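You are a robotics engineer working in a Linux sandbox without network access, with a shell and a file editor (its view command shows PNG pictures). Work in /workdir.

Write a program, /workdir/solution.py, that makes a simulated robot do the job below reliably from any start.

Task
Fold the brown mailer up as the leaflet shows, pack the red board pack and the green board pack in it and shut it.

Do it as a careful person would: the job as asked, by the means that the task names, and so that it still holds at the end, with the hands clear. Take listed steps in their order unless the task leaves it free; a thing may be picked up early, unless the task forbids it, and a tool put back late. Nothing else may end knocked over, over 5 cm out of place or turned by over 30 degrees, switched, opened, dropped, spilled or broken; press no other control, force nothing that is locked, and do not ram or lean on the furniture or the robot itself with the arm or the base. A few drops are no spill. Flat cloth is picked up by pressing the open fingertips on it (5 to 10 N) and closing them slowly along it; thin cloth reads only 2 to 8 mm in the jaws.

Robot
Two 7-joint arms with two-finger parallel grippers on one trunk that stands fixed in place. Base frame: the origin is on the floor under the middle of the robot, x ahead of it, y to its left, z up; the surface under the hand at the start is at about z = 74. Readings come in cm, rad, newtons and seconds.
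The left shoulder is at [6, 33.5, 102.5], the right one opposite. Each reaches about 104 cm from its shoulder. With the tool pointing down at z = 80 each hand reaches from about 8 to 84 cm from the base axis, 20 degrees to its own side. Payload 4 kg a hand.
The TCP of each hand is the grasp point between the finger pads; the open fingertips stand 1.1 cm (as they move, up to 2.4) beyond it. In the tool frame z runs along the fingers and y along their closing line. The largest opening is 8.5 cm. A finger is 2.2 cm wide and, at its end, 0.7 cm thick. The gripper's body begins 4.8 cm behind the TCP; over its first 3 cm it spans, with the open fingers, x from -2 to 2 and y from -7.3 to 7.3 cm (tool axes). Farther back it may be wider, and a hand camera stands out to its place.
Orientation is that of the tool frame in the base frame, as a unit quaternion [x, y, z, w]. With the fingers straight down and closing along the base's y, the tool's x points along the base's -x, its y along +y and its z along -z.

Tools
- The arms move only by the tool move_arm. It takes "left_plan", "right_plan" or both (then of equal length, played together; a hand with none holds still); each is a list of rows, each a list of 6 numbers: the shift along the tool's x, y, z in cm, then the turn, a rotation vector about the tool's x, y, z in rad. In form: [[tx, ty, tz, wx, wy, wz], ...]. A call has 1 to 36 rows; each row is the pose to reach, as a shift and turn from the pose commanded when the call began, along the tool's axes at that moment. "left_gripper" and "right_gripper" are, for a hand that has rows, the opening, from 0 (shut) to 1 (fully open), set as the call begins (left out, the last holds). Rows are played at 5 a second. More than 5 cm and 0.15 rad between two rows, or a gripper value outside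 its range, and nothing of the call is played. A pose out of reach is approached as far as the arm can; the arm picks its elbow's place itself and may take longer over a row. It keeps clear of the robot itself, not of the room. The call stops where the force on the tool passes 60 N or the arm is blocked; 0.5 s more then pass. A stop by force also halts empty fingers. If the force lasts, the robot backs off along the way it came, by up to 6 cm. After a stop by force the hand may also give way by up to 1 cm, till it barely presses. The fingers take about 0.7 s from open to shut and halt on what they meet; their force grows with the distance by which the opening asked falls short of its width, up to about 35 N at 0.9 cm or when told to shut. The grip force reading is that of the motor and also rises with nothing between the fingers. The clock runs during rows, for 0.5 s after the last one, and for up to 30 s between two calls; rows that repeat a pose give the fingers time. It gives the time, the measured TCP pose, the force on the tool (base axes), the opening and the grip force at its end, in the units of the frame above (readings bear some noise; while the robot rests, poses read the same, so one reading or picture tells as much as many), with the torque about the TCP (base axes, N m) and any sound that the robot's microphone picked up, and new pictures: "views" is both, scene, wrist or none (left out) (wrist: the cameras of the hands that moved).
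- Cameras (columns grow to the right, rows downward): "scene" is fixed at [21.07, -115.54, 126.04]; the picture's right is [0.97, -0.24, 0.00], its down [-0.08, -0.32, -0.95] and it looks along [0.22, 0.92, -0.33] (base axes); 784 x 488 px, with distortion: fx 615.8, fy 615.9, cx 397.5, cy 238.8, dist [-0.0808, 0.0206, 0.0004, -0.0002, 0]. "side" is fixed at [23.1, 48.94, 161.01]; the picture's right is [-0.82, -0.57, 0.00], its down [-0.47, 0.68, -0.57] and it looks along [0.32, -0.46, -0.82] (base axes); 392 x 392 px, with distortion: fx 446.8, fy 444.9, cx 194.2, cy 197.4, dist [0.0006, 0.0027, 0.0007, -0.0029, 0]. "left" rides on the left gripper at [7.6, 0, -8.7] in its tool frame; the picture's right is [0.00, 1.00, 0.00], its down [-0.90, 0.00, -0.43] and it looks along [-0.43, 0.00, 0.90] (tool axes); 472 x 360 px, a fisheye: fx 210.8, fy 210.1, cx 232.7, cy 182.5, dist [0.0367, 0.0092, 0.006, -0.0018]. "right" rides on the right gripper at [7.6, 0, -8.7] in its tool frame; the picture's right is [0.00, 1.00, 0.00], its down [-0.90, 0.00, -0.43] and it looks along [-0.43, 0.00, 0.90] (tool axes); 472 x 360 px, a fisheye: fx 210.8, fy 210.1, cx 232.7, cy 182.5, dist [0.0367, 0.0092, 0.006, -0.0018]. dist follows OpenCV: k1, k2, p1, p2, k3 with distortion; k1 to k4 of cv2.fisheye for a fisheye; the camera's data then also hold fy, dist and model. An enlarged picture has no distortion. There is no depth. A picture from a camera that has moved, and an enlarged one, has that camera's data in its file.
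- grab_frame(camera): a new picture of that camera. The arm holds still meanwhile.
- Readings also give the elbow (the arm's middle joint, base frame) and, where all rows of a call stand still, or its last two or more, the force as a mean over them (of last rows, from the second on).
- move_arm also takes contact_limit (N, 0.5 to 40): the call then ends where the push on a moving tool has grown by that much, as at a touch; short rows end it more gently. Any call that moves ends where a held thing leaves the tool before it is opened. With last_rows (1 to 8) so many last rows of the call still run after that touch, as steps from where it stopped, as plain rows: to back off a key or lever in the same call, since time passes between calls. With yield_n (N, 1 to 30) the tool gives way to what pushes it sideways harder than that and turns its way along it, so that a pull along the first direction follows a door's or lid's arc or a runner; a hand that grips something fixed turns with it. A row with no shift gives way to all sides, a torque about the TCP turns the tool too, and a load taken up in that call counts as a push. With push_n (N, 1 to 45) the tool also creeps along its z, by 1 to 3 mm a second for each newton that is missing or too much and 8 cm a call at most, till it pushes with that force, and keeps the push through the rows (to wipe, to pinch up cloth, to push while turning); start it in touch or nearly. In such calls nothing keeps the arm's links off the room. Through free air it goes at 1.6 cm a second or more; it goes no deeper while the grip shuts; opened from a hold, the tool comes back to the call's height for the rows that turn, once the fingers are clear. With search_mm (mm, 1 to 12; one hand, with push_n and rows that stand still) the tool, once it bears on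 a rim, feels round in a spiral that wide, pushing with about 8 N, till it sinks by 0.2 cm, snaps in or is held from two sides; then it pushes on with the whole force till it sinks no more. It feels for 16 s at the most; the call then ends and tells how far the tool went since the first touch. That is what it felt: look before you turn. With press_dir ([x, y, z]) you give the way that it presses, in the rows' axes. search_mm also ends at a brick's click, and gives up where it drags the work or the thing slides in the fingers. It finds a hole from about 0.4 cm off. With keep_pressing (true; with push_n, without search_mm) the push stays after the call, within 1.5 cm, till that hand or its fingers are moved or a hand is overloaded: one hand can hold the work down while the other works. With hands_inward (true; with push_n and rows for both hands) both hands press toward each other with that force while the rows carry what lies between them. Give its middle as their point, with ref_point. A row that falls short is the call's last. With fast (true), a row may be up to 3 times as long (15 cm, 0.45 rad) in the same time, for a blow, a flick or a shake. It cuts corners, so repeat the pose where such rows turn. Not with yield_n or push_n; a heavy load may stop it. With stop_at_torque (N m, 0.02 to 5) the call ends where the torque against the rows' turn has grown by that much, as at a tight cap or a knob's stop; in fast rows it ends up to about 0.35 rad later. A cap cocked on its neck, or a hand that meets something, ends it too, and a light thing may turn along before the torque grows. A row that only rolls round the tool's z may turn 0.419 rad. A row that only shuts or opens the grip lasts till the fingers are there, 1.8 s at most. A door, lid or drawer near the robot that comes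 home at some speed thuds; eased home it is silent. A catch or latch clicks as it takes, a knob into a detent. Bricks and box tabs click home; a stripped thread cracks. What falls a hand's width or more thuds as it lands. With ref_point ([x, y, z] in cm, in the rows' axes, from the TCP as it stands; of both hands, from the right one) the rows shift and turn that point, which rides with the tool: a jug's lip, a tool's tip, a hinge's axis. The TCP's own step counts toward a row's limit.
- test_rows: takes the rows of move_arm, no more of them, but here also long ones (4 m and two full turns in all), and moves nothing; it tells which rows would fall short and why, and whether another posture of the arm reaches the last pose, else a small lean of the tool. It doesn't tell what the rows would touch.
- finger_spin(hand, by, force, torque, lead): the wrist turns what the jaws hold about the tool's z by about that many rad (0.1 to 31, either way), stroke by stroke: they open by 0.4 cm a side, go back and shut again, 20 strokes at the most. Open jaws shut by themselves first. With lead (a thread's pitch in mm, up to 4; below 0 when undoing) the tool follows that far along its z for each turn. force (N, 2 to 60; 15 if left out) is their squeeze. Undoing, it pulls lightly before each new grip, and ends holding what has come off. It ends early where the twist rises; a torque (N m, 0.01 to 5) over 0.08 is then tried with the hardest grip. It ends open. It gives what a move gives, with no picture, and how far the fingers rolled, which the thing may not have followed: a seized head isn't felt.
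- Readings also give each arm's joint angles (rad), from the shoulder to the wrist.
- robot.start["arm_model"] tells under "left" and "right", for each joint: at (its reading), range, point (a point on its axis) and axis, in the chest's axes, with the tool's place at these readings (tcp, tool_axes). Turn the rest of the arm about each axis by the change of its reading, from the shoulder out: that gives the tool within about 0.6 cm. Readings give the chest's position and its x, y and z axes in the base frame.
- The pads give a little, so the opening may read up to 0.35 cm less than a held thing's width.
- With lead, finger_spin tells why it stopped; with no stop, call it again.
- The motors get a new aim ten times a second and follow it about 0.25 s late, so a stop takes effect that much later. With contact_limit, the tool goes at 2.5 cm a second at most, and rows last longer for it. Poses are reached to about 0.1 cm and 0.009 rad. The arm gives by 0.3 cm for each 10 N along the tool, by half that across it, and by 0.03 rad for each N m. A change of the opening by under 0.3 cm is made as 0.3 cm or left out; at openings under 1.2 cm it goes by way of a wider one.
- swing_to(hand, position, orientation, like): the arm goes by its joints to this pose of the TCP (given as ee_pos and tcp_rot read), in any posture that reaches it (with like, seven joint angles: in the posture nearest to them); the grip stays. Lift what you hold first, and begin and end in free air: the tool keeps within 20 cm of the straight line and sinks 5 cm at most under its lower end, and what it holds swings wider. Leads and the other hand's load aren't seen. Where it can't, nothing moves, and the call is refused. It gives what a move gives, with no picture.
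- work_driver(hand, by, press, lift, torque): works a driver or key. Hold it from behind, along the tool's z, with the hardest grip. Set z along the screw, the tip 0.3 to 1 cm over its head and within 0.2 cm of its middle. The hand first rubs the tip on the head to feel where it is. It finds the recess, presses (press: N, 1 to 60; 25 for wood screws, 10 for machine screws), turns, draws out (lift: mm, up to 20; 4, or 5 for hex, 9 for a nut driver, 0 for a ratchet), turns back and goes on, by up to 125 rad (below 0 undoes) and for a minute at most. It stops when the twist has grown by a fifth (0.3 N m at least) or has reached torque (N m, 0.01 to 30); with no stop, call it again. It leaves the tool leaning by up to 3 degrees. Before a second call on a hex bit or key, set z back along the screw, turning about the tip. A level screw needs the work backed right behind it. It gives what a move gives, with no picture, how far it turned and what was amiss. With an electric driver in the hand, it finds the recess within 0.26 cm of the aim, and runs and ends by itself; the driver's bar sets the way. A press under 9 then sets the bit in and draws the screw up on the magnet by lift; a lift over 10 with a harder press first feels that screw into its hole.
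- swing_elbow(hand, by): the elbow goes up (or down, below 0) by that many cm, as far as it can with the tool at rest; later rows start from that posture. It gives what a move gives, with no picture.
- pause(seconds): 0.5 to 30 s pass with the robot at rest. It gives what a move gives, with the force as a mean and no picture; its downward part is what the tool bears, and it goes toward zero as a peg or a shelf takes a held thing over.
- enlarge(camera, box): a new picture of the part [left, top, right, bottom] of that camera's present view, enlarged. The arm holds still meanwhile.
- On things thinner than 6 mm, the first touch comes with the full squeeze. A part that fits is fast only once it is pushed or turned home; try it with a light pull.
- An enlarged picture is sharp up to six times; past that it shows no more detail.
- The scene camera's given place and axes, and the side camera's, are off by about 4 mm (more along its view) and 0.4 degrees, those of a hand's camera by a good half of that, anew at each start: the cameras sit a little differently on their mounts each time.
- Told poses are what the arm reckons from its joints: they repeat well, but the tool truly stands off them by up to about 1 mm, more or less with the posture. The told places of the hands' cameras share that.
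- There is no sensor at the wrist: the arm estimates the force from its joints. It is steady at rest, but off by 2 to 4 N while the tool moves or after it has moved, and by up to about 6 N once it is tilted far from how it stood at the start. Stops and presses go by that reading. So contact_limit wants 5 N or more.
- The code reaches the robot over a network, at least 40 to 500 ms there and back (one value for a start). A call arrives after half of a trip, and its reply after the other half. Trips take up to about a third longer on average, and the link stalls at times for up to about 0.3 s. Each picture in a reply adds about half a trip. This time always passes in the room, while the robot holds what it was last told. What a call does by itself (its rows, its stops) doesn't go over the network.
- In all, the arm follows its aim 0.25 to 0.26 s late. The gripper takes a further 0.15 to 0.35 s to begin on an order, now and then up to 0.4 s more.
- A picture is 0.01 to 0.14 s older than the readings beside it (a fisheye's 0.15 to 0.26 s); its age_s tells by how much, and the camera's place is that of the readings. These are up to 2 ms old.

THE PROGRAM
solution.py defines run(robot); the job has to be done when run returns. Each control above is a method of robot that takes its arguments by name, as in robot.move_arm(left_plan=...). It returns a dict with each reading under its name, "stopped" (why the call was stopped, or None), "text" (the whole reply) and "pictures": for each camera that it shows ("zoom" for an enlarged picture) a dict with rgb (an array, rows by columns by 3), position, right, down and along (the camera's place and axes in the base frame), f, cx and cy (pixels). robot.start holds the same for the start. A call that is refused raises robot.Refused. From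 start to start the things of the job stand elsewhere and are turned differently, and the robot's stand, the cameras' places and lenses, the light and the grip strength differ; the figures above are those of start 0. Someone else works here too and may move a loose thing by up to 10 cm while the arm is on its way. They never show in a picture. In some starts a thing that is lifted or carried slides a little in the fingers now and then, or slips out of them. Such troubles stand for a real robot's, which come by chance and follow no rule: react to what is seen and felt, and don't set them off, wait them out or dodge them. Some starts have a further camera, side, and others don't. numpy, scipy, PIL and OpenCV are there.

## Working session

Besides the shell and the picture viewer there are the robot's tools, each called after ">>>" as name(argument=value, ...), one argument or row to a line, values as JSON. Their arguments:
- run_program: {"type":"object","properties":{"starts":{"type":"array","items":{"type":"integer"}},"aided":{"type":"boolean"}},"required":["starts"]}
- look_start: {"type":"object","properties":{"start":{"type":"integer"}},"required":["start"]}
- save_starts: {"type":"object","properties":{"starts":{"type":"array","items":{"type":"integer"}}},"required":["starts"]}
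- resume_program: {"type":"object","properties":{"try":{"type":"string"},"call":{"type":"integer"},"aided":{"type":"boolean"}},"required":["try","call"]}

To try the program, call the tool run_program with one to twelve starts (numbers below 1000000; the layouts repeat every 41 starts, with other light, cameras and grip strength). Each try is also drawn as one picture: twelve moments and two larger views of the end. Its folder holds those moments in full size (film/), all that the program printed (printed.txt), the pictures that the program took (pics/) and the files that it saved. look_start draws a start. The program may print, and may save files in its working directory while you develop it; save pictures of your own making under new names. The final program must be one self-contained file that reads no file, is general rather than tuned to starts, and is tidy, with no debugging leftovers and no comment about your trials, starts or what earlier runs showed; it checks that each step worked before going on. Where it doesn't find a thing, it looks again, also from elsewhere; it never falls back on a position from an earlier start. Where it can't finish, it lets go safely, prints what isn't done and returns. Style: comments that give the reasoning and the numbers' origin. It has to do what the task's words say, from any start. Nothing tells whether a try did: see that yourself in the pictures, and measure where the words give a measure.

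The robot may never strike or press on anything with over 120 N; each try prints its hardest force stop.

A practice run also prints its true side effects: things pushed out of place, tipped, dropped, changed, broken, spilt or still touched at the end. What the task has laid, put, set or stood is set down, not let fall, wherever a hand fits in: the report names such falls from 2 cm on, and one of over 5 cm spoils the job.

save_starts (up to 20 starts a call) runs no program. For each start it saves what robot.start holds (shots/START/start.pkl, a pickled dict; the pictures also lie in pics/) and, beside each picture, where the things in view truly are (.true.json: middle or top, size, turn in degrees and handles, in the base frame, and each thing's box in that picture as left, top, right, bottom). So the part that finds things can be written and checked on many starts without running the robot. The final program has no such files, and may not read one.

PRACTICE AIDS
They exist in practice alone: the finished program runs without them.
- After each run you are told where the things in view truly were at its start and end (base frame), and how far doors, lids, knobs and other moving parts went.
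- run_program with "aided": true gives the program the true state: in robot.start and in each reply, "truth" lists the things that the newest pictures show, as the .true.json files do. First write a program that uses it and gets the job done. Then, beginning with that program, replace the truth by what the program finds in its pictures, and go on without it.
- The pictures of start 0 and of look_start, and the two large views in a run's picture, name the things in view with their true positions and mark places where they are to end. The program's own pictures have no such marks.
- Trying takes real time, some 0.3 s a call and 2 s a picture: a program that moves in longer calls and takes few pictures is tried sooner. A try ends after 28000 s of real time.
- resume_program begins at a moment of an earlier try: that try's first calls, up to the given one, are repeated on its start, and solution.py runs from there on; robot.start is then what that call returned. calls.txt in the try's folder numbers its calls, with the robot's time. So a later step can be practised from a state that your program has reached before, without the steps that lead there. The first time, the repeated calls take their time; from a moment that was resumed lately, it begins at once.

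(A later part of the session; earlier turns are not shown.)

```bash
cd /workdir && cat src/job.py
```

```text
CARD = 0.16
HAND_BALLS = np.array([[0, 0, 0.5, 1.5], [0, 3, -5, 3], [0, -3, -5, 3], [0, 0, -10, 4.8], [0, 0, -16, 4.8],
                       [0, 0, -23, 5], [0, 0, -31, 6], [7.6, 0, -8.7, 2.6], [6, 0, -17, 4.5], [-4.8, 0, -10, 2.8]])


class Trouble(Exception):
    pass


def arm_shape(hand, pose):
    """Balls (x, y, z, radius) round the hand and forearm, and the distance from shoulder to wrist."""
    p, axes = pose
    shoulder = np.array([6, 33.5 * SIDE[hand], 102.5])
    wrist = p - 31 * axes[:, 2]
    span = np.linalg.norm(wrist - shoulder)
    along = (wrist - shoulder) / span
    a = min((42.1**2 - 31.4**2 + span**2) / (2 * span), 42.1)
    elbow = shoulder + a * along + np.sqrt(42.1**2 - a * a) * unit(UP - along * along[2])
    forearm = [np.append(wrist + t * (elbow - wrist), 5.5) for t in (0.25, 0.5, 0.75, 1)]
    return np.vstack([np.column_stack([p + HAND_BALLS[:, :3] @ axes.T, HAND_BALLS[:, 3]]), forearm]), span


def clearance(a, b):
    return (np.linalg.norm(a[:, None, :3] - b[None, :, :3], axis=2) - a[:, None, 3] - b[None, :, 3]).min()


def raised(pose, by):
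    return pose[0] + by * UP, pose[1]


def backed(pose, by):
    return pose[0] - by * pose[1][:, 2], pose[1]


class Job:
    def __init__(self, robot):
        self.robot = robot
        self.arms = Arms(robot)
        self.table = 74.0
        self.box = None

    def go(self, hand, *poses, grip=None, **options):
        self.go_both({hand: poses}, grip=None if grip is None else {hand: grip}, **options)

    def go_both(self, paths, **options):
        why = self.arms.move(paths, **options)
        if why:
            raise Trouble(why)

    def travel(self, goals, over, grip=None):
        """Free-air moves: up to the height `over`, across, and down to the goals."""
        paths = {}
        for hand, goal in goals.items():
            now = self.arms.pose[hand]
            paths[hand] = [raised(p, max(0, self.table + over + 2.4 - p[0][2])) for p in (now, goal)] + [goal]
        self.go_both(paths, grip=grip, hold=1)
        self.arms.sync(goals)

    def rest(self, hand, out=26):
        return Frame([0, 0, self.table], 0).pose([50, out * SIDE[hand], 20], [0, 0], 30 * SIDE[hand])

    def hold_pose(self, frame, place, lean, spin):
        """Shut fingers with their lowest corner on the card at `place`."""
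        axes = attitude(lean, spin)
        low = [-1.1 * np.sign(axes[2, 0]), -0.35 * np.sign(axes[2, 1]), 2.4]
        return frame.pose([place[0], place[1], CARD], lean, spin, low)

    def press(self, hand, pose, force=20):
        self.go(hand, raised(pose, 0.3), raised(pose, -0.3), step=0.7)
        for _ in range(3):
            missing = force - self.arms.force(hand)[2]
            if abs(missing) < 4:
                return
            self.go(hand, raised(self.arms.pose[hand], -missing / 18), step=0.5)
        raise Trouble('no hold on the card')

    def flick(self, hand, crease, width, spin, aside=0, stay=False):
        """crease: frame on the crease with x toward the free edge."""
        corner = [-1.1 * cos(spin), 0, 2.4]

        def tip(x, z):
            return crease.pose([x, 0, z], [-1, aside], spin, corner)

        def push():
            return (self.arms.force(hand) - idle) @ crease.axes[:, 0]

        for attempt in range(4):
            self.go(hand, tip(width + 0.8, 0.6))
            idle = self.arms.force(hand)
            self.go(hand, tip(width + 0.8, -0.25), step=0.5)
            p, axes = self.arms.measured(hand)
            floor = max(crease.local(p + axes @ corner)[2], -0.15)
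            r = width - 0.5
            self.go(hand, tip(width + 0.3, floor - 0.12), tip(r, floor - 0.12), step=0.5)
            for _ in range(3):
                if push() > 8:
                    break
                r -= min(0.3, (10.5 - push()) / 22)
                self.go(hand, tip(r, floor - 0.12))
            arc = [tip(r * cos(a), floor - 0.08 + (r - a / 300) * sin(a)) for a in (3, 7, 12, 18, 25, 32, 40, 48, 56)]
            self.go(hand, *arc[:5])
            held = push() > 3.5
            self.go(hand, *arc[5:])
            if held and stay:
                return
            self.go(hand, tip(width - 0.8, 3.6), tip(width + 0.8, 2.5))
            if held:
                return
        raise Trouble('a flap does not come off the table')

    def grip_flap(self, hand, crease, spin):
        gap = 4.0
        lower = [0, gap / 2 * sin(spin), tip_length(gap)]

        def scoop(x, z, lean):
            return crease.pose([x, 0, z], [lean, 0], spin, lower)

        self.go(hand, scoop(7.4, 4, 30), grip=gap)
        self.go(hand, scoop(6, 1.5, 34), scoop(5.2, 0.25, 34), step=1.5)
        self.go(hand, scoop(3.9, 0.25, 34), scoop(3, 0.3, 30), step=0.8)
        self.go(hand, scoop(2.6, 0.3, 24), grip=1.2, hold=2)

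    def turn_blank(self, goal):
        box = self.box
        side = -1 if cos(box.yaw) > 0 else 1
        swing = wrap(goal.yaw - box.yaw)
        crease = box.sub([14.01 * side, 0, 0], 90 - 90 * side)
        best = None
        for hand in HANDS:
            holder = OTHER[hand]
            for spin in (0, 180):
                work = crease.pose([4, 0, 0], [0, 0], spin, [-1.1 * cos(spin), 0, 2.4])
                for grip_spin in (90, -90):
                    grip = crease.pose([0.8, 0, 2.5], [15, 0], grip_spin)
                    first = wrap(crease.yaw + grip_spin - MID_SPIN[hand])
                    twist = max(abs(first), abs(first + swing), abs(wrap(crease.yaw + spin - MID_SPIN[hand])))
                    shapes = [arm_shape(hand, p) for p in (work, grip)]
                    if twist > 150 or max(s[1] for s in shapes) > 72:
                        continue
                    balls = np.vstack([s[0] for s in shapes])
                    for toward in range(90, 271, 15):
                        for lean in (25, 35):
                            for off in (-70, -35, 0, 35, 70):
                                if abs(wrap(crease.yaw + toward + off - MID_SPIN[holder])) > 140:
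                                    continue
                                hold = self.hold_pose(crease, [-4.3, 0], lean * heading(toward), toward + off)
                                shape, span = arm_shape(holder, hold)
                                score = min(clearance(balls, shape), 72 - span, 5) - 0.01 * twist - 0.02 * lean
                                if best is None or score > best[0]:
                                    best = score, hand, spin, grip_spin, hold, (toward, lean, off, span, clearance(balls, shape))
        _, hand, spin, grip_spin, hold, info = best
        self.robot.log(best[:4], info)
        holder = OTHER[hand]
        self.travel({holder: raised(hold, 1.5), hand: crease.pose([6.5, 0, 2], [0, 0], spin)}, 8,
                    grip={hand: 0, holder: 0})
        self.press(holder, hold)
        self.flick(hand, crease, 4.54, spin)
        self.grip_flap(hand, crease, grip_spin)
        pinch = crease.pose([0.47, 0, 2.4], [15, 0], grip_spin)
        self.go(hand, pinch, step=0.8)
        self.go(hand, pinch, grip=0, hold=3)
        self.go(holder, raised(hold, 2), raised(hold, 10), self.rest(holder, 46))
        pivot = np.array([0, 5.5, 0])
        local = box.local(pinch[0]), box.axes.T @ pinch[1]
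        path = []
        for yaw in box.yaw + np.linspace(0, swing, int(abs(swing) / 7) + 2):
            frame = Frame(goal.at(pivot), yaw).sub(-pivot, 0)
            path.append((frame.at(local[0]), frame.axes @ local[1]))
        self.go(hand, *path, step=2.5)
        self.go(hand, path[-1], grip=3.5, hold=2)
        self.go(hand, backed(path[-1], 5))
        self.creased = side

    def front_wall(self):
        box = self.box
        hand = 'left' if box.origin[1] > 0 else 'right'
        holder, s = OTHER[hand], SIDE[hand]
        crease = box.sub([2.6 * s, -5.6, 0], -90)
        hold = self.hold_pose(box, [2 * s, 4.5], [-18 * s, 22], 90 + 90 * s)
        self.travel({holder: raised(hold, 1.5), hand: crease.pose([6.6, 0, 2], [0, 0], 0)}, 8,
                    grip={hand: 0, holder: 0})
        self.press(holder, hold)
        self.flick(hand, crease, 4.63, 0)

        def tip(x, z):
            return crease.pose([x, 0, z], [0, 0], 0, [-1.1, 0, 2.4])

        self.go(hand, tip(5.3, 0.2), tip(4.35, 0.2), *[tip(4.4 * cos(a), 4.4 * sin(a) - 0.8) for a in (20, 30, 40, 50)],
                tip(1.5, 2.9), *[tip(3.5 * cos(a) + 0.08, 3.5 * sin(a) + 0.1) for a in (90, 105, 120, 133, 145, 156)], step=1)
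        self.robot.pause(seconds=6)
        self.go(hand, tip(-2.6, 2.4), tip(-1.2, 3.4), tip(1.5, 3.8), tip(2, 7), step=1.5)

    def back_wall(self):
        box = self.box
        s = -self.creased
        holder = 'left' if s > 0 else 'right'
        hand = OTHER[holder]
        crease = box.sub([4.3 * s, 5.65, 0], 90)
        hold = self.hold_pose(box, [13 * s, -1.5], [35 * s, 0], 90 - 90 * s)
        spin = 90 * SIDE[hand]
        back = [0, -0.7 * sin(spin), 2.3]

        def tip(x, z, lean):
            return crease.pose([x, 0, z], [lean, 0], spin, back)

        def under(a, lean, deep=2):
            r = 20.05 - a / 75
            return tip(r * cos(a) - deep * sin(lean), r * sin(a) - deep * cos(lean), lean)

        self.travel({holder: raised(hold, 1.5), hand: tip(20.6, 2, 30)}, 8, grip={hand: 0, holder: 0})
        self.press(holder, hold)
        self.go(hand, tip(20.4, -1.3, 30), under(0, 30, 1.5), step=1.5)
        self.go(hand, under(5, 33, 1.5), under(10, 37, 1.5), under(20, 43, 1.7), under(30, 48), step=2)
        self.go(hand, under(40, 50), under(50, 52), under(60, 55), under(66, 57), step=2)
        self.go(hand, tip(4.6, 9, 57), tip(1.2, 3.5, 57), step=2)
        self.go(hand, *[tip(3.3 * cos(a) + 0.08, 3.3 * sin(a) + 0.1, lean)
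                        for a, lean in ((90, 50), (105, 42), (120, 35), (133, 28), (145, 22), (158, 18))])
        self.robot.pause(seconds=6)
        self.robot.snap(crease.origin + 5 * UP, half=22)
        self.go(hand, tip(-2.3, 2.4, 28), tip(-1.2, 3.3, 40), tip(1, 3.3, 55), tip(5, 4, 55), step=1.5)
        self.go_both({hand: [tip(14, 8, 45)], holder: [raised(hold, 1), backed(raised(hold, 1), 8)]})

    def hold_base(self, s):
        """The hand of the other side presses the base down, so that side s can be worked on."""
        holder = 'right' if s > 0 else 'left'
        return holder, self.hold_pose(self.box, [-4.2 * s, -0.8], [-22 * s, -7], 90 + 90 * s)

    def ears(self, s):
        box = self.box
        holder, hold = self.hold_base(s)
        hand = OTHER[holder]

        def tip(end, a, r, h, out, ahead):
            return box.pose([s * (8.6 + r * cos(a)), end * (5.7 - r * sin(a)), h], [s * out, -ahead], -90)

        for end in (1, -1):
            angles = [-60, -25, 0, 25, 45, 65, 90, 110, 124, 135]
            sweep = [tip(end, *row) for row in zip(
                angles, np.interp(angles, [-60, -25, 25, 90], [5, 4.1, 3.9, 3.3]),
                np.interp(angles, [-25, 45, 140], [1.4, 1.85, 1.2]),
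                np.interp(angles, [25, 65, 110, 140], [37, 31, 18, 12]),
                np.interp(angles, [-25, 0, 65, 90], [-14, -8, 20, 24] if end > 0 else [14, 12, 3, 3]))]
            if end == 1:
                self.travel({holder: raised(hold, 1.5), hand: backed(sweep[0], 9)}, 7.5, grip={hand: 0, holder: 0})
                self.press(holder, hold)
            else:
                self.travel({hand: backed(sweep[0], 5)}, 7)
            self.go(hand, sweep[0], step=2.5)
            self.go(hand, *sweep[1:], hold=16, step=1.5)
            seat = [box.pose([8.6 * s, v * end, z], [4 * s, -26 if end > 0 else 3], -90, [1.1 * end, 0, 2.4])
                    for v, z in ((4.3, 6.2), (4.2, 4.55), (3.0, 4.3), (3.0, 6.2))]
            self.go(hand, sweep[7], sweep[5], raised(sweep[5], 4.5), seat[0], step=1.5)
            self.go(hand, *seat[1:3], step=0.45, hold=2)
            self.go(hand, seat[3])
        self.travel({h: self.rest(h) for h in HANDS}, 8)

    def side_wall(self, s):
        box = self.box
        holder, hold = self.hold_base(s)
        hand = OTHER[holder]
        crease = box.sub([8.84 * s, -0.8, 0], 90 - 90 * s)
        spin, aside = -90 * s, -6 * s

        def outer(x, z, lean, gap):
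            """The inner edge of the outer finger's tip at (x, z)."""
            return crease.pose([x, 0, z], [lean, aside], spin, [0, gap / 2 * sin(spin), tip_length(gap)])

        def chain(a, d, reach=5.12, deep=0.9):
            x, z = reach * heading(a) + deep * heading(d)
            return crease.pose([x, 0, z + CARD / 2], [90 - d, aside], spin)

        self.travel({holder: raised(hold, 1.5)}, 8, grip={holder: 0})
        self.press(holder, hold, 28)
        self.travel({hand: crease.pose([12.5, 0, 4], [0, aside], 0)}, 7, grip={hand: 0})
        if s != self.creased:
            self.flick(hand, crease.sub([5.17, 0, 0], 0), 4.54, 0, aside)
        self.grip_flap(hand, crease.sub([5.17, 0, 0], 0), spin)
        self.go(hand, chain(2, 75), chain(2, 95), step=0.7)
        self.go(hand, chain(2, 95), grip=0, hold=3)
        self.go(hand, *[chain(bearing([x, z]), d, np.hypot(x, z)) for x, z, d in ((4.9, 0.35, 100), (4.6, 0.5, 104), (4.3, 0.5, 108), (4.05, 0.45, 111), (3.85, 0.2, 114), (3.8, -0.1, 116), (3.85, -0.4, 116))])
        self.robot.pause(seconds=5)
        self.go(hand, *[chain(a, d, 4.7, 0.4) for a, d in ((10, 108), (20, 110), (35, 115))], step=1)
        self.go(hand, *[chain(a, 115, 4.7, 0.4) for a in (50, 62, 75)], step=1, hold=8)
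        loose = chain(45, 112, 4.75, 0.4)
        self.go(hand, chain(60, 115, 4.7, 0.4), loose, step=1)
        self.go(hand, loose, grip=1.3, hold=2)
        self.go(hand, backed(chain(45, 108), 4.6), outer(7, 9, 30, 1.2), outer(8, 4, 55, 1.2), step=2)
        self.go(hand, outer(7.5, 1.2, 55, 4.3), grip=4.3, hold=2)
        self.go(hand, outer(4, 1.3, 55, 4.3), outer(3, 1.8, 55, 4.3), outer(2, 2.8, 55, 4.3), outer(0.4, 3.6, 50, 4.3), step=1)
        self.robot.expect(s, o=(70, 110))
        self.go(hand, outer(0.3, 3.6, 15, 4.3), outer(0.25, 2.6, 8, 4.3), step=0.5, swing=0.09)
        for gap, z in ((3.5, 2.0), (2.7, 0.35), (2.0, 0.35), (1.3, 0.45)):
            self.go(hand, outer(0.15, z, gap, gap), grip=gap, step=0.5, hold=1)
        self.go(hand, outer(0.1, 0.45, 0, 0.65), outer(0.1, 0.45, 0, 0.65), outer(0.1, 0.7, 0, 0.65), grip=0, hold=2)
        self.go(hand, outer(0.1, 0.3, 0, 0.65))
        self.go(hand, self.arms.pose[hand], grip=2.5, hold=2)
        self.go(hand, raised(self.arms.pose[hand], 6))
        self.travel({h: self.rest(h) for h in HANDS}, 9)

    def pack(self, hand, place, yaw, s):
        box = self.box
        spin = min((yaw + 90, yaw - 90), key=lambda a: abs(wrap(a - MID_SPIN[hand] / 2)))

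        def grasp(frame, z):
            return frame.pose([0.6, 0, 0.75 + z], [8, 0], 0, [0, 0, tip_length(5)])

        lying = Frame([*place[:2], self.table], spin)
        beside, inside = box.sub([14.5 * s, -1.5, 0], -90), box.sub([3.15 * s, -0.2, CARD], -90)
        self.travel({hand: grasp(lying, 3)}, 8, grip={hand: 7.5})
        self.go(hand, grasp(lying, 0), step=1.5)
        self.go(hand, grasp(lying, 0), grip=4, hold=3)
        self.go(hand, grasp(lying, 1.5), grasp(beside, 1.5), grasp(beside, 5.6), grasp(inside, 5.5), step=2.5, carrying=True)
        self.go(hand, grasp(inside, 0.6), grasp(inside, 0.25), grasp(inside, 0), step=1.3, carrying=True)
        self.go(hand, grasp(inside, 0), grip=5.5, hold=2)
        self.go(hand, grasp(inside, 2), grasp(inside, 7), step=1.5)
        self.travel({hand: self.rest(hand)}, 9)

    def hold_wall(self, s):
        """The hand of the other side grips the finished wall there."""
        holder = 'right' if s > 0 else 'left'
        hold = self.box.pose([-8.6 * s, -2.6, 2], [0, -15], -90)
        self.travel({holder: raised(hold, 4.5)}, 8, grip={holder: 2.4})
        self.go(holder, hold, step=1.5)
        self.go(holder, hold, grip=0, hold=3)
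        return holder, hold

    def let_wall_go(self, holder, hold):
        self.go(holder, hold, grip=2.2, hold=2)
        self.go(holder, raised(hold, 5), step=1.5)

    def wing(self, s):
        box = self.box
        hand = 'left' if s > 0 else 'right'

        def fork(w, z=12.2):
            radial = np.array([s * cos(w), -sin(w)])
            return box.pose([*([8 * s, 5.8] + 2.5 * radial), z], 12 * radial, bearing(radial))

        def slot(u, gap, z=12.7):
            return box.pose([u * s, 6.2, z], [0, 0], 90 - 90 * s, [0, -gap / 2 * s, tip_length(gap)])

        first = fork(0)
        outside = first[0] + 5 * s * box.axes[:, 0], first[1]
        self.travel({hand: outside}, 12, grip={hand: 4.5})
        self.go(hand, first, step=1.5)
        self.go(hand, first, grip=0.6, hold=2)
        self.go(hand, *[fork(w) for w in range(15, 121, 15)], hold=6)
        self.go(hand, fork(100), fork(80), fork(62))
        self.go(hand, fork(62), grip=2.6, hold=1)
        self.go(hand, fork(62, 16), step=2)
        self.go(hand, slot(12.5, 2.6, 16), slot(12.5, 2.6), step=2)
        self.go(hand, slot(6, 2.6), step=0.7)
        self.go(hand, slot(6, 2.6), slot(6, 1.9), grip=1.3, hold=14)
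        self.go(hand, slot(6, 2.6), grip=2.6, hold=2)
        self.go(hand, slot(12, 2.6), step=1.5)

    def tuck_flap(self, s):
        box = self.box
        hand = 'left' if s > 0 else 'right'

        def pinch(lid, bend, d=1.9):
            flap = np.array([0, -sin(lid + bend), cos(lid + bend)])
            out = np.array([s, 0, 0])
            z, x = -unit(flap + out), unit(flap - out)
            axes = box.axes @ np.column_stack([x, np.cross(z, x), z])
            return box.at([0, 5.8 - 11.02 * sin(lid), 4.73 + 11.02 * cos(lid)] + d * flap) - 2.4 * axes[:, 2], axes

        self.travel({hand: pinch(-2, 0, 6.5)}, 22, grip={hand: 7})
        self.go(hand, pinch(-2, 0), step=1.5)
        self.go(hand, pinch(-2, 0), grip=0.6, hold=3)
        self.go(hand, pinch(-12, 30), pinch(-22, 65), pinch(-25, 100), step=1, hold=10)
        self.go(hand, pinch(-10, 75), pinch(8, 52), step=1)
        self.go(hand, pinch(8, 52), grip=3.5, hold=2)
        self.go(hand, pinch(8, 52, 7), step=1.5)

    def close(self, s):
        box = self.box
        hand = 'left' if s > 0 else 'right'
        holder = OTHER[hand]
        gap = 5.0

        def cradle(lid, bend, d=2.6):
            b = -d * cos(bend) + np.sqrt(gap**2 - (d * sin(bend))**2)
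            corner = np.array([5.8, 4.73]) + 11.02 * heading(90 + lid)
            front = corner + d * heading(90 + lid + bend) + 0.08 * heading(lid + bend)
            back = corner - b * heading(90 + lid) + 0.08 * heading(lid)
            lean = min(-bearing(back - front), 40)
            return box.pose([2.8 * s, *front], [0, lean], 90 - 90 * s, [0, gap / 2 * s, tip_length(gap)])

        hold = box.pose([-8.92 * s, -2.5, 4.85], [-28 * s, 0], 90 + 90 * s, [-0.5, 0, 2.4])
        self.travel({holder: raised(hold, 1.5)}, 8, grip={holder: 0})
        self.press(holder, hold, 14)
        self.travel({hand: backed(cradle(-12, 52), 2)}, 22, grip={hand: gap})
        self.go(hand, cradle(-12, 52))
        self.go(hand, *[cradle(*a) for a in ((0, 54), (12, 60), (24, 68), (36, 80), (46, 94), (55, 106), (62, 107))], step=0.8)
        self.go(hand, cradle(69, 106), cradle(74, 105), step=0.5)
        last = box.pose([2.8 * s, -1.8, 4.5], [0, 3], 90 - 90 * s, [0, -gap / 2 * s, tip_length(gap)])
        self.go(hand, raised(last, 1.5), step=0.5)
        self.go(hand, last, step=0.4, hold=8)
        self.go(hand, raised(last, 5), step=1.5)
        self.go(holder, backed(hold, 5), step=1.5)
        self.travel({h: self.rest(h) for h in HANDS}, 9)
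```

```bash
cd /workdir && cat src/see.py && cat src/exp.py && cat src/dev.py
```

```text
TABLE = 74.0
CARD = 0.16
PACK = np.array([5.0, 6.8, 2.1])
HUES = {'mat': (0, 0), 'grey': (0.27, -0.29), 'card': (0.44, -0.54), 'red': (1.15, -0.2), 'green': (-0.35, -0.68)}
CELL = 0.5
GRID = np.dstack(np.meshgrid(np.arange(10, 115, CELL), np.arange(-70, 70, CELL), indexing='ij'))


def outline(corners, spacing=0.5):
    """Evenly spaced points round a polygon."""
    corners = np.array(corners, float)
    return np.vstack([np.linspace(a, b, int(np.linalg.norm(b - a) / spacing) + 1, endpoint=False)
                      for a, b in zip(corners, np.roll(corners, -1, axis=0))])


def cut_panels():
    """Each panel of the blank: the panel it hangs on, a point of its crease, the crease's axis, its outline."""
    panels = {}

    def add(name, parent, crease, corners):
        crease = np.array([*crease, 0])
        panels[name] = parent, crease, unit(np.cross(crease, UP)), outline([(u, v, 0) for u, v in corners])

    for name, parent, v, half in (
            ('base', None, 1, [(8.84, -5.6), (8.84, 5.65)]),
            ('front', 'base', -5.6, [(8.6, -5.6), (8.6, -10.23), (1.05, -10.23), (0.7, -9.35)]),
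            ('back', 'base', 5.65, [(8.6, 5.65), (8.6, 10.3)]),
            ('lid', 'back', 10.3, [(8, 10.3), (8, 21.32)]),
            ('tuck', 'lid', 21.32, [(7.6, 21.32), (7.6, 23.45), (7.33, 24.45), (6.6, 25.18), (5.6, 25.45)])):
        add(name, parent, (0, v), half + [(-a, b) for a, b in half[::-1]])
    ear = [(8.6, 5.85), (13.4, 5.9), (13.75, 6.3), (13.75, 8.55), (11.2, 9.95), (8.6, 10.1)]
    for s in (1, -1):
        for name, parent, u, corners in (
                ('back ear', 'back', 8.6, ear),
                ('front ear', 'front', 8.6, [(a, -b) for a, b in ear]),
                ('outer', 'base', 8.84, [(8.84, -5.65), (13.53, -5.65), (13.53, 5.65), (8.84, 5.65)]),
                ('top', ('outer', s), 13.53, [(13.53, -5.65), (14.01, -5.35), (14.01, 5.35), (13.53, 5.65)]),
                ('inner', ('top', s), 14.01, [(14.01, -5.35), (18.6, -5.05), (18.6, 5.05), (14.01, 5.35)]),
                ('wing', 'lid', 8, [(8, 10.6), (9.4, 11.2), (10.7, 12.3), (11.6, 13.8), (11.9, 15.2), (11.9, 19.45),
                                    (8, 20.85)])):
            add((name, s), parent, (u * s, 0), [(a * s, b) for a, b in corners])
    return panels


PANELS = cut_panels()


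def mailer_shape(folds):
    """The panels' outlines in the mailer's own frame, with the creases at these angles (0 if left out)."""
    placed, loops = {None: (np.eye(3), CARD / 2 * UP)}, []
    for name, (parent, crease, axis, points) in PANELS.items():
        axes, origin = placed[parent]
        bent = axes @ turn(axis, folds.get(name, 0))
        placed[name] = bent, origin + (axes - bent) @ crease
        loops.append(placed[name][1] + points @ bent.T)
    return loops


def block_shape(size):
    """The outlines of the top and the four sides of a block that stands on its frame's origin."""
    foot = np.array([(-1, -1, 0), (1, -1, 0), (1, 1, 0), (-1, 1, 0)]) * size / 2
    top = foot + size[2] * UP
    return [outline(top, 0.3)] + [outline([foot[i - 1], foot[i], top[i], top[i - 1]], 0.3) for i in range(4)]


class View:
    """A picture with each pixel sorted by its hue."""

    def __init__(self, name, cam, mat=(-0.27, 0.27, 160)):
        self.name, self.cam = name, cam
        self.rgb = cv2.GaussianBlur(cam['rgb'].astype(np.float32), (0, 0), 0.7) + 4
        hue = np.log(self.rgb[..., [0, 2]] / self.rgb[..., 1:2])
        light = self.rgb.max(axis=2)
        blue = (hue[..., 1] - hue[..., 0] > 0.35) & (hue[..., 1] > 0.05) & (light > 60)
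        self.mat = np.median(np.dstack([hue, light])[blue], axis=0) if blue.sum() > 3000 else mat
        off = np.stack([np.linalg.norm(hue - self.mat[:2] - h, axis=2) for h in HUES.values()])
        self.kind = np.where(light > 0.22 * self.mat[2], off.argmin(axis=0), -1)
        self.kind[(self.kind == 1) & (light < 0.6 * self.mat[2])] = -1
        self.signs = {}

    def sign(self, colour):
        """+1 where that colour is, below 0 where another is, 0 where it is too dark to tell (the hands)."""
        if colour not in self.signs:
            values = np.array([-1, -0.5, -1, 0, 0, 0], np.float32)
            values[list(HUES).index(colour)] = 1
            sign = values[self.kind]
            if colour in ('red', 'green'):
                blobs = cv2.morphologyEx((sign > 0).astype(np.uint8), cv2.MORPH_CLOSE, np.ones((7, 7)))
                for rim in cv2.findContours(blobs, cv2.RETR_EXTERNAL, cv2.CHAIN_APPROX_SIMPLE)[0]:
                    cv2.fillConvexPoly(sign, cv2.convexHull(rim), 1)
            self.signs[colour] = sign
        return self.signs[colour]

    def at(self, colour, points):
        px, ok = project(self.cam, points)
        px = np.where(ok[..., None], px, 0).round().astype(int)
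        return np.where(ok, self.sign(colour)[px[..., 1], px[..., 0]], 0)

    def cover(self, loops, cam=None):
        """The pixels that these outlines (base frame) would fill."""
        mask = np.zeros(self.kind.shape, np.uint8)
        for loop in loops:
            cv2.fillPoly(mask, [np.clip(project(cam or self.cam, loop)[0] * 16, -1e5, 1e5).astype(np.int32)], 1, shift=4)
        return mask

    def edges(self, colour, loops, cam, reach):
        """Where the picture shows the edge of that colour near the silhouette of the outlines:
        which of their points, their outward normals, how many pixels off, and whether an edge was there."""
        px, ok = project(cam, np.vstack(loops))
        parts = np.split(px, np.cumsum([len(loop) for loop in loops])[:-1])
        along = np.vstack([np.roll(p, -1, axis=0) - np.roll(p, 1, axis=0) for p in parts])
        normal = along[:, ::-1] * [1, -1] / (np.linalg.norm(along, axis=1, keepdims=True) + 1e-9)

        def sample(image, steps):
            at = (px[:, None] + normal[:, None] * np.array(steps)[:, None]).astype(np.float32)
            return cv2.remap(image, at[..., 0], at[..., 1], cv2.INTER_LINEAR)

        filled = sample(self.cover(loops, cam), [-4, -1.7, 1.7, 4]).astype(int)
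        way = filled[:, :2].sum(axis=1) - filled[:, 2:].sum(axis=1)
        which = np.flatnonzero(ok & (abs(way) == 2))
        if not len(which):
            return which, normal[which], np.zeros(0), np.zeros(0, bool)
        px, normal = px[which], normal[which] * np.sign(way[which])[:, None]
        steps = np.arange(-reach - 3, reach + 4)
        sign, rgb = sample(self.sign(colour), steps), sample(self.rgb, steps)
        contrast = sign[:, :-6] + sign[:, 1:-5] + sign[:, 2:-4] - sign[:, 4:-2] - sign[:, 5:-1] - sign[:, 6:]
        best = (contrast - 0.08 * abs(steps[3:-3])).argmax(axis=1)
        row = np.arange(len(px))
        near = rgb[row[:, None], best[:, None] + np.arange(7)]
        span = near[:, :1] - near[:, 6:]
        share = np.clip(((near - near[:, 6:]) * span).sum(axis=2) / ((span**2).sum(axis=2) + 1), 0, 1)
        return which, normal, steps[best] + share.sum(axis=1) - 0.5, contrast[row, best] > 3.6


def search(views, colour, loops, yaws, within):
    """The frame on the table in which these outlines are best covered by that colour in all the views."""
    inner = np.vstack([loop.mean(axis=0) + t * (loop - loop.mean(axis=0)) for loop in loops
                       for t in np.linspace(0.05, 0.98, 16)])
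    level = 2 * np.round(inner[:, 2] / 2)
    maps = {}
    for z in np.unique(level):
        points = np.dstack([GRID, np.full(GRID.shape[:2], TABLE + z)])
        signs = np.array([v.at(colour, points) for v in views])
        bare = np.any([v.at('mat', points) > 0 for v in views], axis=0)
        maps[z] = (signs.sum(axis=0) / np.maximum((signs != 0).sum(axis=0), 1.5) - 0.7 * bare).astype(np.float32)
    half = int(np.linalg.norm(inner[:, :2], axis=1).max() / CELL) + 2
    best = -np.inf, None
    for yaw in yaws:
        cells = np.round(inner[:, :2] @ turn(UP, yaw)[:2, :2].T / CELL).astype(int) + half
        score, count = 0, 0
        for z in maps:
            stencil = np.zeros((2 * half + 1,) * 2, np.float32)
            stencil[tuple(cells[level == z].T)] = 1
            score, count = score + cv2.filter2D(maps[z], -1, stencil), count + stencil.sum()
        score = np.where(within, cv2.GaussianBlur(score / count, (0, 0), 1), -9)
        if score.max() > best[0]:
            best = score.max(), Frame([*GRID.reshape(-1, 2)[score.argmax()], TABLE], yaw)
    return best[1]


def fit(views, colour, outlines, start, leeway, camera=lambda p, view: view.cam, reaches=(10, 8, 6, 4, 3, 3)):
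    """Adjusts the numbers p till outlines(p) lie on the edges in the views. Returns them and the share of the
    silhouette that then has an edge on it."""
    start, leeway = np.array(start, float), np.array(leeway, float)
    p, swell = start.copy(), 0.0
    for reach in reaches:
        loops = outlines(p)
        tried = [p] + list(p + 0.01 * np.diag(leeway))
        moved = [np.vstack(outlines(q)) for q in tried]
        slopes, misses, seen = [], [], []
        for view in views:
            which, normal, miss, found = view.edges(colour, loops, camera(p, view), reach)
            out = np.array([(project(camera(q, view), m[which])[0] * normal).sum(axis=1) for q, m in zip(tried, moved)])
            slopes.append(np.column_stack([(out[1:] - out[0]).T / 0.01, np.full(len(which), 0.3)]))
            misses.append(miss - swell)
            seen.append(found)
        slopes, misses, seen = np.vstack(slopes), np.hstack(misses), np.hstack(seen)
        step = np.zeros(len(p) + 1)
        for _ in range(4):
            weight = 0.3 * seen / (1 + ((misses - slopes @ step) / (0.05 * reach**2 + 0.2))**2)
            step = np.linalg.solve((slopes.T * weight) @ slopes + np.eye(len(step)),
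                                   slopes.T @ (weight * misses) - np.append((p - start) / leeway, swell / 0.3))
        p, swell = p + step[:-1] * leeway, swell + 0.3 * step[-1]
    return p, (seen & (abs(misses - slopes @ step) < 2)).sum() / max(len(seen), 30)


def placed(loops, p):
    """Outlines set on the table at x, y and yaw, the first three of p."""
    frame = Frame([p[0], p[1], TABLE], p[2])
    return [frame.at(loop) for loop in loops]


def remounted(cam, error):
    """The camera shifted (cm) and turned (degrees) along its own axes."""
    axes = np.column_stack([cam['right'], cam['down'], cam['along']])
    right, down, along = (axes @ Rot.from_rotvec(np.radians(error[3:])).as_matrix()).T
    return dict(cam, position=cam['position'] + axes @ error[:3], right=right, down=down, along=along)
def run(robot):
    robot=Dev(robot); robot.getcams()
    J=Job(robot)
    def step(name,*a):
        robot.tag=name[:6]; J.box=true_frame(robot); return getattr(J,name)(*a)
    try:
        for hand,name in (('left','red'),('right','green')):
            for k in range(3):
                t=robot.truth[name+' board pack']
                try: step('pack',hand,t['centre'],t['yaw'],SIDE[hand]); break
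                except Trouble as e: robot.log('pack',e); J.go(hand,raised(J.arms.pose[hand],8),grip=7)
        h=step('hold_wall',1); step('wing',1); J.let_wall_go(*h); J.travel({h: J.rest(h) for h in HANDS}, 9)
        robot.expect(1,w=(80,110))
        h=step('hold_wall',-1); step('wing',-1); step('tuck_flap',-1); J.let_wall_go(*h); J.travel({h: J.rest(h) for h in HANDS}, 9)
        step('close',1)
        robot.pause(seconds=10)
    except Trouble as e: robot.log('TROUBLE',e)
    robot.snap(J.box.origin+3*UP,half=18)

import json as _json
SHORT={'front wall':'F','back wall':'B','lid':'L','tuck flap':'T','left back ear':'lbe','left front ear':'lfe','right back ear':'rbe','right front ear':'rfe',
 'left outer wall':'lo','left wall top':'lt','left inner wall':'li','right outer wall':'ro','right wall top':'rt','right inner wall':'ri','left lid wing':'lw','right lid wing':'rw'}
class Dev:
    """Wraps the robot and logs each call."""
    def __init__(s,robot):
        s._r=robot; s.start=robot.start; s.Refused=robot.Refused; s.n=0; s.f=open('log.txt','w'); s.tag=''; s.truth={}
        s.last=robot.start; s.note(robot.start,'start')
    def log(s,*a):
        print(*a,file=s.f); s.f.flush()
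    def note(s,r,name):
        T={t['name']:t for t in r.get('truth',[])}; s.truth.update(T)
        line=f"{s.n} {name[:4]} {s.tag} "
        if 'left_ee_pos' in r:
            s.last=r
            for h in HANDS: line+=f"{h[0].upper()}{np.round(r[h+'_ee_pos'],1).tolist()} f{np.round(r[h+'_wrist_force']).astype(int).tolist()} o{r[h+'_opening']} "
            if 'brown mailer' in T: m=T['brown mailer']; line+=f"| {m['centre']} y{m['yaw']:.0f} t{m['tilt']} "
            line+=' '.join(f"{v}{T['brown mailer '+k]['now']:.0f}" for k,v in SHORT.items() if 'brown mailer '+k in T)
            ex=[l for l in r['text'].split('\n') if not l.startswith(('time_s','left_','right_','chest','left joints allow','right joints allow'))]
            s.log(line.replace(', ',','),*ex)
        with open('truth.jsonl','a') as f: f.write(_json.dumps({'n':s.n,'tag':s.tag,'truth':r.get('truth',[]),'r':{k:v for k,v in r.items() if k.startswith(('left_','right_','time'))}})+'\n')
    def __getattr__(s,name):
        fn=getattr(s._r,name)
        def call(**kw):
            r=fn(**kw); s.n+=1; s.note(r,name); return r
        return call
    def snap(s,P,cam='scene',half=16):
        c=s.cams[cam]; px,_=project(c,np.array([P],float)); x,y=px[0]
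        w=c['f']*half/np.linalg.norm(np.array(P)-c['position']); H,W=c['rgb'].shape[:2]; h=w*H/W
        x=np.clip(x,w,W-w); y=np.clip(y,h,H-h)
        return s.enlarge(camera=cam,box=[int(x-w),int(y-h),int(x+w),int(y+h)])
    def expect(s,side=0,**kw):
        L={v:k for k,v in SHORT.items()}
        for k,(a,b) in kw.items():
            k={0:'',1:'r',-1:'l'}[side]+k; t=s.truth.get('brown mailer '+L[k])
            if t and not a<=t['now']<=b: raise Trouble(f"expected {k} in {a,b}: {t['now']}")
    def getcams(s):
        s.cams={}
        for c in ('scene','side'):
            if c in s.start.get('pictures',{}): s.cams[c]=s.start['pictures'][c]
            else:
                try: s.cams[c]=s.grab_frame(camera=c)['pictures'][c]
                except s.Refused: pass

def true_frame(robot):
    T={t['name'][13:]:t for t in robot.last['truth'] if t['name'].startswith('brown mailer')}
    a=[];b=[]
    if '' in T: a.append((0,0)); b.append(T['']['centre'][:2])
    if 'inside' in T: a.append((0,0.4)); b.append(T['inside']['top'][:2])
    for k,p in (('front wall',(0,-5.6)),('back wall',(0,5.62)),('left outer wall',(-8.84,0)),('right outer wall',(8.84,0))):
        if k in T: a.append(p); b.append(T[k]['pivot'][:2])
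    for k,p in (('left wall top',(-13.53,0)),('right wall top',(13.53,0)),('left inner wall',(-14.01,0)),('right inner wall',(14.01,0)),('lid',(0,10.3))):
        if k in T and abs(T[k]['pivot'][2]-74.1)<0.15: a.append(p); b.append(T[k]['pivot'][:2])
    a=np.array(a,float);b=np.array(b,float); ca=a.mean(0);cb=b.mean(0)
    za=(a-ca)@[1,1j]; zb=(b-cb)@[1,1j]; w=(zb*za.conj()).sum()
    if '' in T: w+=30*np.exp(1j*np.radians(T['']['yaw']))
    w/=abs(w); c=cb@[1,1j]-w*(ca@[1,1j])
    return Frame([c.real,c.imag,74],np.degrees(np.angle(w)))
```

```bash
cd /workdir; cat /tmp/t1.py; cat viz.py; cat summ.py; cat lg; cat z.py; cat /tmp/map.py
```

```text
import sys,time; sys.path.insert(0,'/workdir')
from viz import *
exec(open('/workdir/src/see.py').read())
from summ import truth
import pickle
acc=0;n=0
for s in range(20):
    st=pickle.load(open(f'/workdir/shots/{s}/start.pkl','rb')); T=truth(s); t0=time.time()
    V=[View(k,c) for k,c in st['pictures'].items()]; H=[v for v in V if v.name in HANDS]; V=V[:3]
    line=f'{s} '
    for name,col,L,yaws in (('brown mailer','card',mailer_shape({}),range(0,360,4)),('red board pack','red',block_shape(PACK),range(0,180,12)),('green board pack','green',block_shape(PACK),range(0,180,12))):
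        F=search(V,col,L,yaws,(abs(GRID[...,1])<50)&(GRID[...,0]<90))
        p,q=fit(H,col,lambda p:placed(L,p),[*F.origin[:2],F.yaw],[2,2,10])
        t=T[name]; tr=np.array([*t['centre'][:2],t['yaw']]); k=1 if col=='card' else 2
        e0=np.array([*F.origin[:2],F.yaw])-tr; e=p-tr; e0[2]=wrap(e0[2]*k)/k; e[2]=wrap(e[2]*k)/k
        line+=f'| {e0.round(1).tolist()} {e.round(2).tolist()} {q:.2f} '
        if col=='card':
            for v in H:
                pp,qq=fit([v],col,lambda p:placed(L,p),p,[2,2,10]); im=rect(v.cam,pp[:2],pp[2],(-20,20),(-12,27),0.035,74.08).astype('f'); ok=(im.max(2,keepdims=True)>90); acc=acc+im*ok; n=n+ok
    print(line.replace(', ',','),round(time.time()-t0,1))
im=(acc/np.maximum(n,1)).astype(np.uint8)
for l in mailer_shape({}): cv2.polylines(im,[(np.column_stack([(l[:,0]+20)/0.035,(27-l[:,1])/0.035])*16).astype(np.int32)],True,(255,255,0),1,shift=4)
Image.fromarray(im).save('/workdir/pics/ov.png')
import json,glob,sys,numpy as np,cv2
from PIL import Image
sys.path.insert(0,'/workdir/src')
from base import *
def load(f):
    c=json.load(open(f[:-4]+'.json')); c['rgb']=np.array(Image.open(f).convert('RGB')); return c
def rect(cam,c,yaw,ur,vr,res,z):
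    u=np.arange(ur[0],ur[1],res); v=np.arange(vr[1],vr[0],-res)
    U,V=np.meshgrid(u,v); a=np.radians(yaw)
    P=np.stack([c[0]+U*np.cos(a)-V*np.sin(a),c[1]+U*np.sin(a)+V*np.cos(a),U*0+z],-1)
    px,ok=project(cam,P)
    im=cv2.remap(cam['rgb'],px[...,0].astype('f'),px[...,1].astype('f'),cv2.INTER_CUBIC); im[~ok]=0
    return im
def sheet(files,cols,w,out='/workdir/pics/ov.png'):
    ims=[Image.open(f).convert('RGB') if isinstance(f,str) else Image.fromarray(f) for f in files]
    h=max(int(w*i.size[1]/i.size[0]) for i in ims)
    W=Image.new('RGB',(w*cols,h*((len(ims)+cols-1)//cols)))
    from PIL import ImageDraw
    for i,im in enumerate(ims):
        im=im.resize((w,int(w*im.size[1]/im.size[0])),Image.LANCZOS)
        if isinstance(files[i],str): ImageDraw.Draw(im).text((3,3),files[i].split('/')[-1][:-4],fill=(255,255,0))
        W.paste(im,((i%cols)*w,(i//cols)*h))
    W.save(out)
import json,glob,sys,pickle,numpy as np,os
def truth(s):
    T={}
    for f in glob.glob(f'shots/{s}/pics/*.true.json'):
        for t in json.load(open(f))['things']: T[t['name']]=t
    return T
if __name__=='__main__':
  names=set()
  for s in sorted(map(int,os.listdir('shots'))):
    T=truth(s); names|=set(T)
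    m=T['brown mailer']; d=pickle.load(open(f'shots/{s}/start.pkl','rb'))
    print(s,m['centre'],m['size'],m['yaw'],'|',[(k[:5],T[k]['centre'][:2],T[k]['size'],T[k]['yaw']) for k in T if 'mailer' not in k],list(d['pictures'])[3:])
  print(sorted(names))
#!/usr/bin/env python3
# lg [run|-] [x] [from] : log with only the changed crease angles
import sys,glob,re,os
os.chdir('/workdir'); a=sys.argv[1:]
d=sorted(glob.glob('runs/*'))[-1] if not a or a[0]=='-' else glob.glob(f'runs/{int(a[0]):03d}_*')[0]
pos='x' in a[1:]; tags=[x for x in a[1:] if x!='x']; st={}
for l in open(d+'/log.txt'):
    l=l.rstrip(); m=re.match(r'(\d+) (\w+) (\S*) L(\S+) f(\S+) o(\S+) R(\S+) f(\S+) o(\S+) ?(.*)',l)
    if not m:
        if not tags or 'TROUBLE' in l or any(t in st.get('tag','') for t in tags): print(l)
        continue
    n,name,tag,lp,lf,lo,rp,rf,ro,rest=m.groups(); out=[n]
    if name!='move': out.append(name)
    if tag!=st.get('tag'): out.append(tag.upper()); st['tag']=tag
    for h,p,f,o in (('L',lp,lf,lo),('R',rp,rf,ro)):
        t=''; F=eval(f)
        if pos and p!=st.get(h+'p'): t+=p; st[h+'p']=p
        if max(abs(x-y) for x,y in zip(F,st.get(h+'f',[0,0,0])))>2: t+='f'+f; st[h+'f']=F
        if abs(float(o)-st.get(h+'o',-1))>0.06: t+='o'+o; st[h+'o']=float(o)
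        if t: out.append(h+':'+t)
    m=re.match(r'\| (\S+ y\S+ t\S+) ?(.*)',rest)
    if m:
        if m[1]!=st.get('box'): out.append(m[1].replace(',74.1]',']').replace(' t0','')); st['box']=m[1]
        rest=m[2]
    ws=rest.split()
    while ws and (m:=re.fullmatch(r'([A-Za-z]+)(-?\d+)',ws[0])):
        ws.pop(0)
        if abs(int(m[2])-st.get(m[1],0))>1: out.append(m[0]); st[m[1]]=int(m[2])
    t=re.sub(r'; the commanded pose.*','',' '.join(ws)).replace('the force on the tool changed by as much as was asked','CONTACT')
    if not tags or any(x in tag for x in tags): print(*out,t)
from viz import *
import sys
# usage: z.py [run|-] [cols] [width] [first] [last]
a=sys.argv[1:]
d=sorted(glob.glob('runs/*'))[-1] if not a or a[0]=='-' else glob.glob(f'runs/{int(a[0]):03d}_*')[0]
f=sorted(glob.glob(d+'/pics/*zoom.png'))
cols=int(a[1]) if len(a)>1 else 3; w=int(a[2]) if len(a)>2 else 500
if len(a)>3: f=f[int(a[3]):int(a[4]) if len(a)>4 else None]
print(d,len(f)); sheet(f,cols,w)
import sys; sys.path.insert(0,'/workdir')
from viz import *
exec(open('/workdir/src/see.py').read())
from summ import truth
import pickle
ims=[]
X,Y=np.meshgrid(np.arange(110,10,-0.4),np.arange(65,-65,-0.4),indexing='ij')
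P=np.dstack([X,Y,X*0+74])
for s in range(20):
    st=pickle.load(open(f'/workdir/shots/{s}/start.pkl','rb'))
    V=[View(c) for c in st['pictures'].values()]
    im=np.zeros(X.shape+(3,),np.uint8)
    cnt={n:sum((v.at(n,P+[0,0,h])>0).astype(int) for v in V) for n,h in (('mat',0),('card',0),('red',1.5),('green',1.5))}
    im[cnt['mat']>0]=(40,60,120); im[cnt['mat']>1]=(70,110,190); im[cnt['card']>1]=(190,140,90); im[cnt['red']>1]=(255,0,0); im[cnt['green']>1]=(0,255,0)
    im[::25,:,:]//=2; im[:,12::25]//=2; im[:,162]=255; im[150,:]=255
    cv2.putText(im,str(s),(3,15),0,0.5,(255,255,0)); ims.append(im)
sheet(ims,5,325)
```

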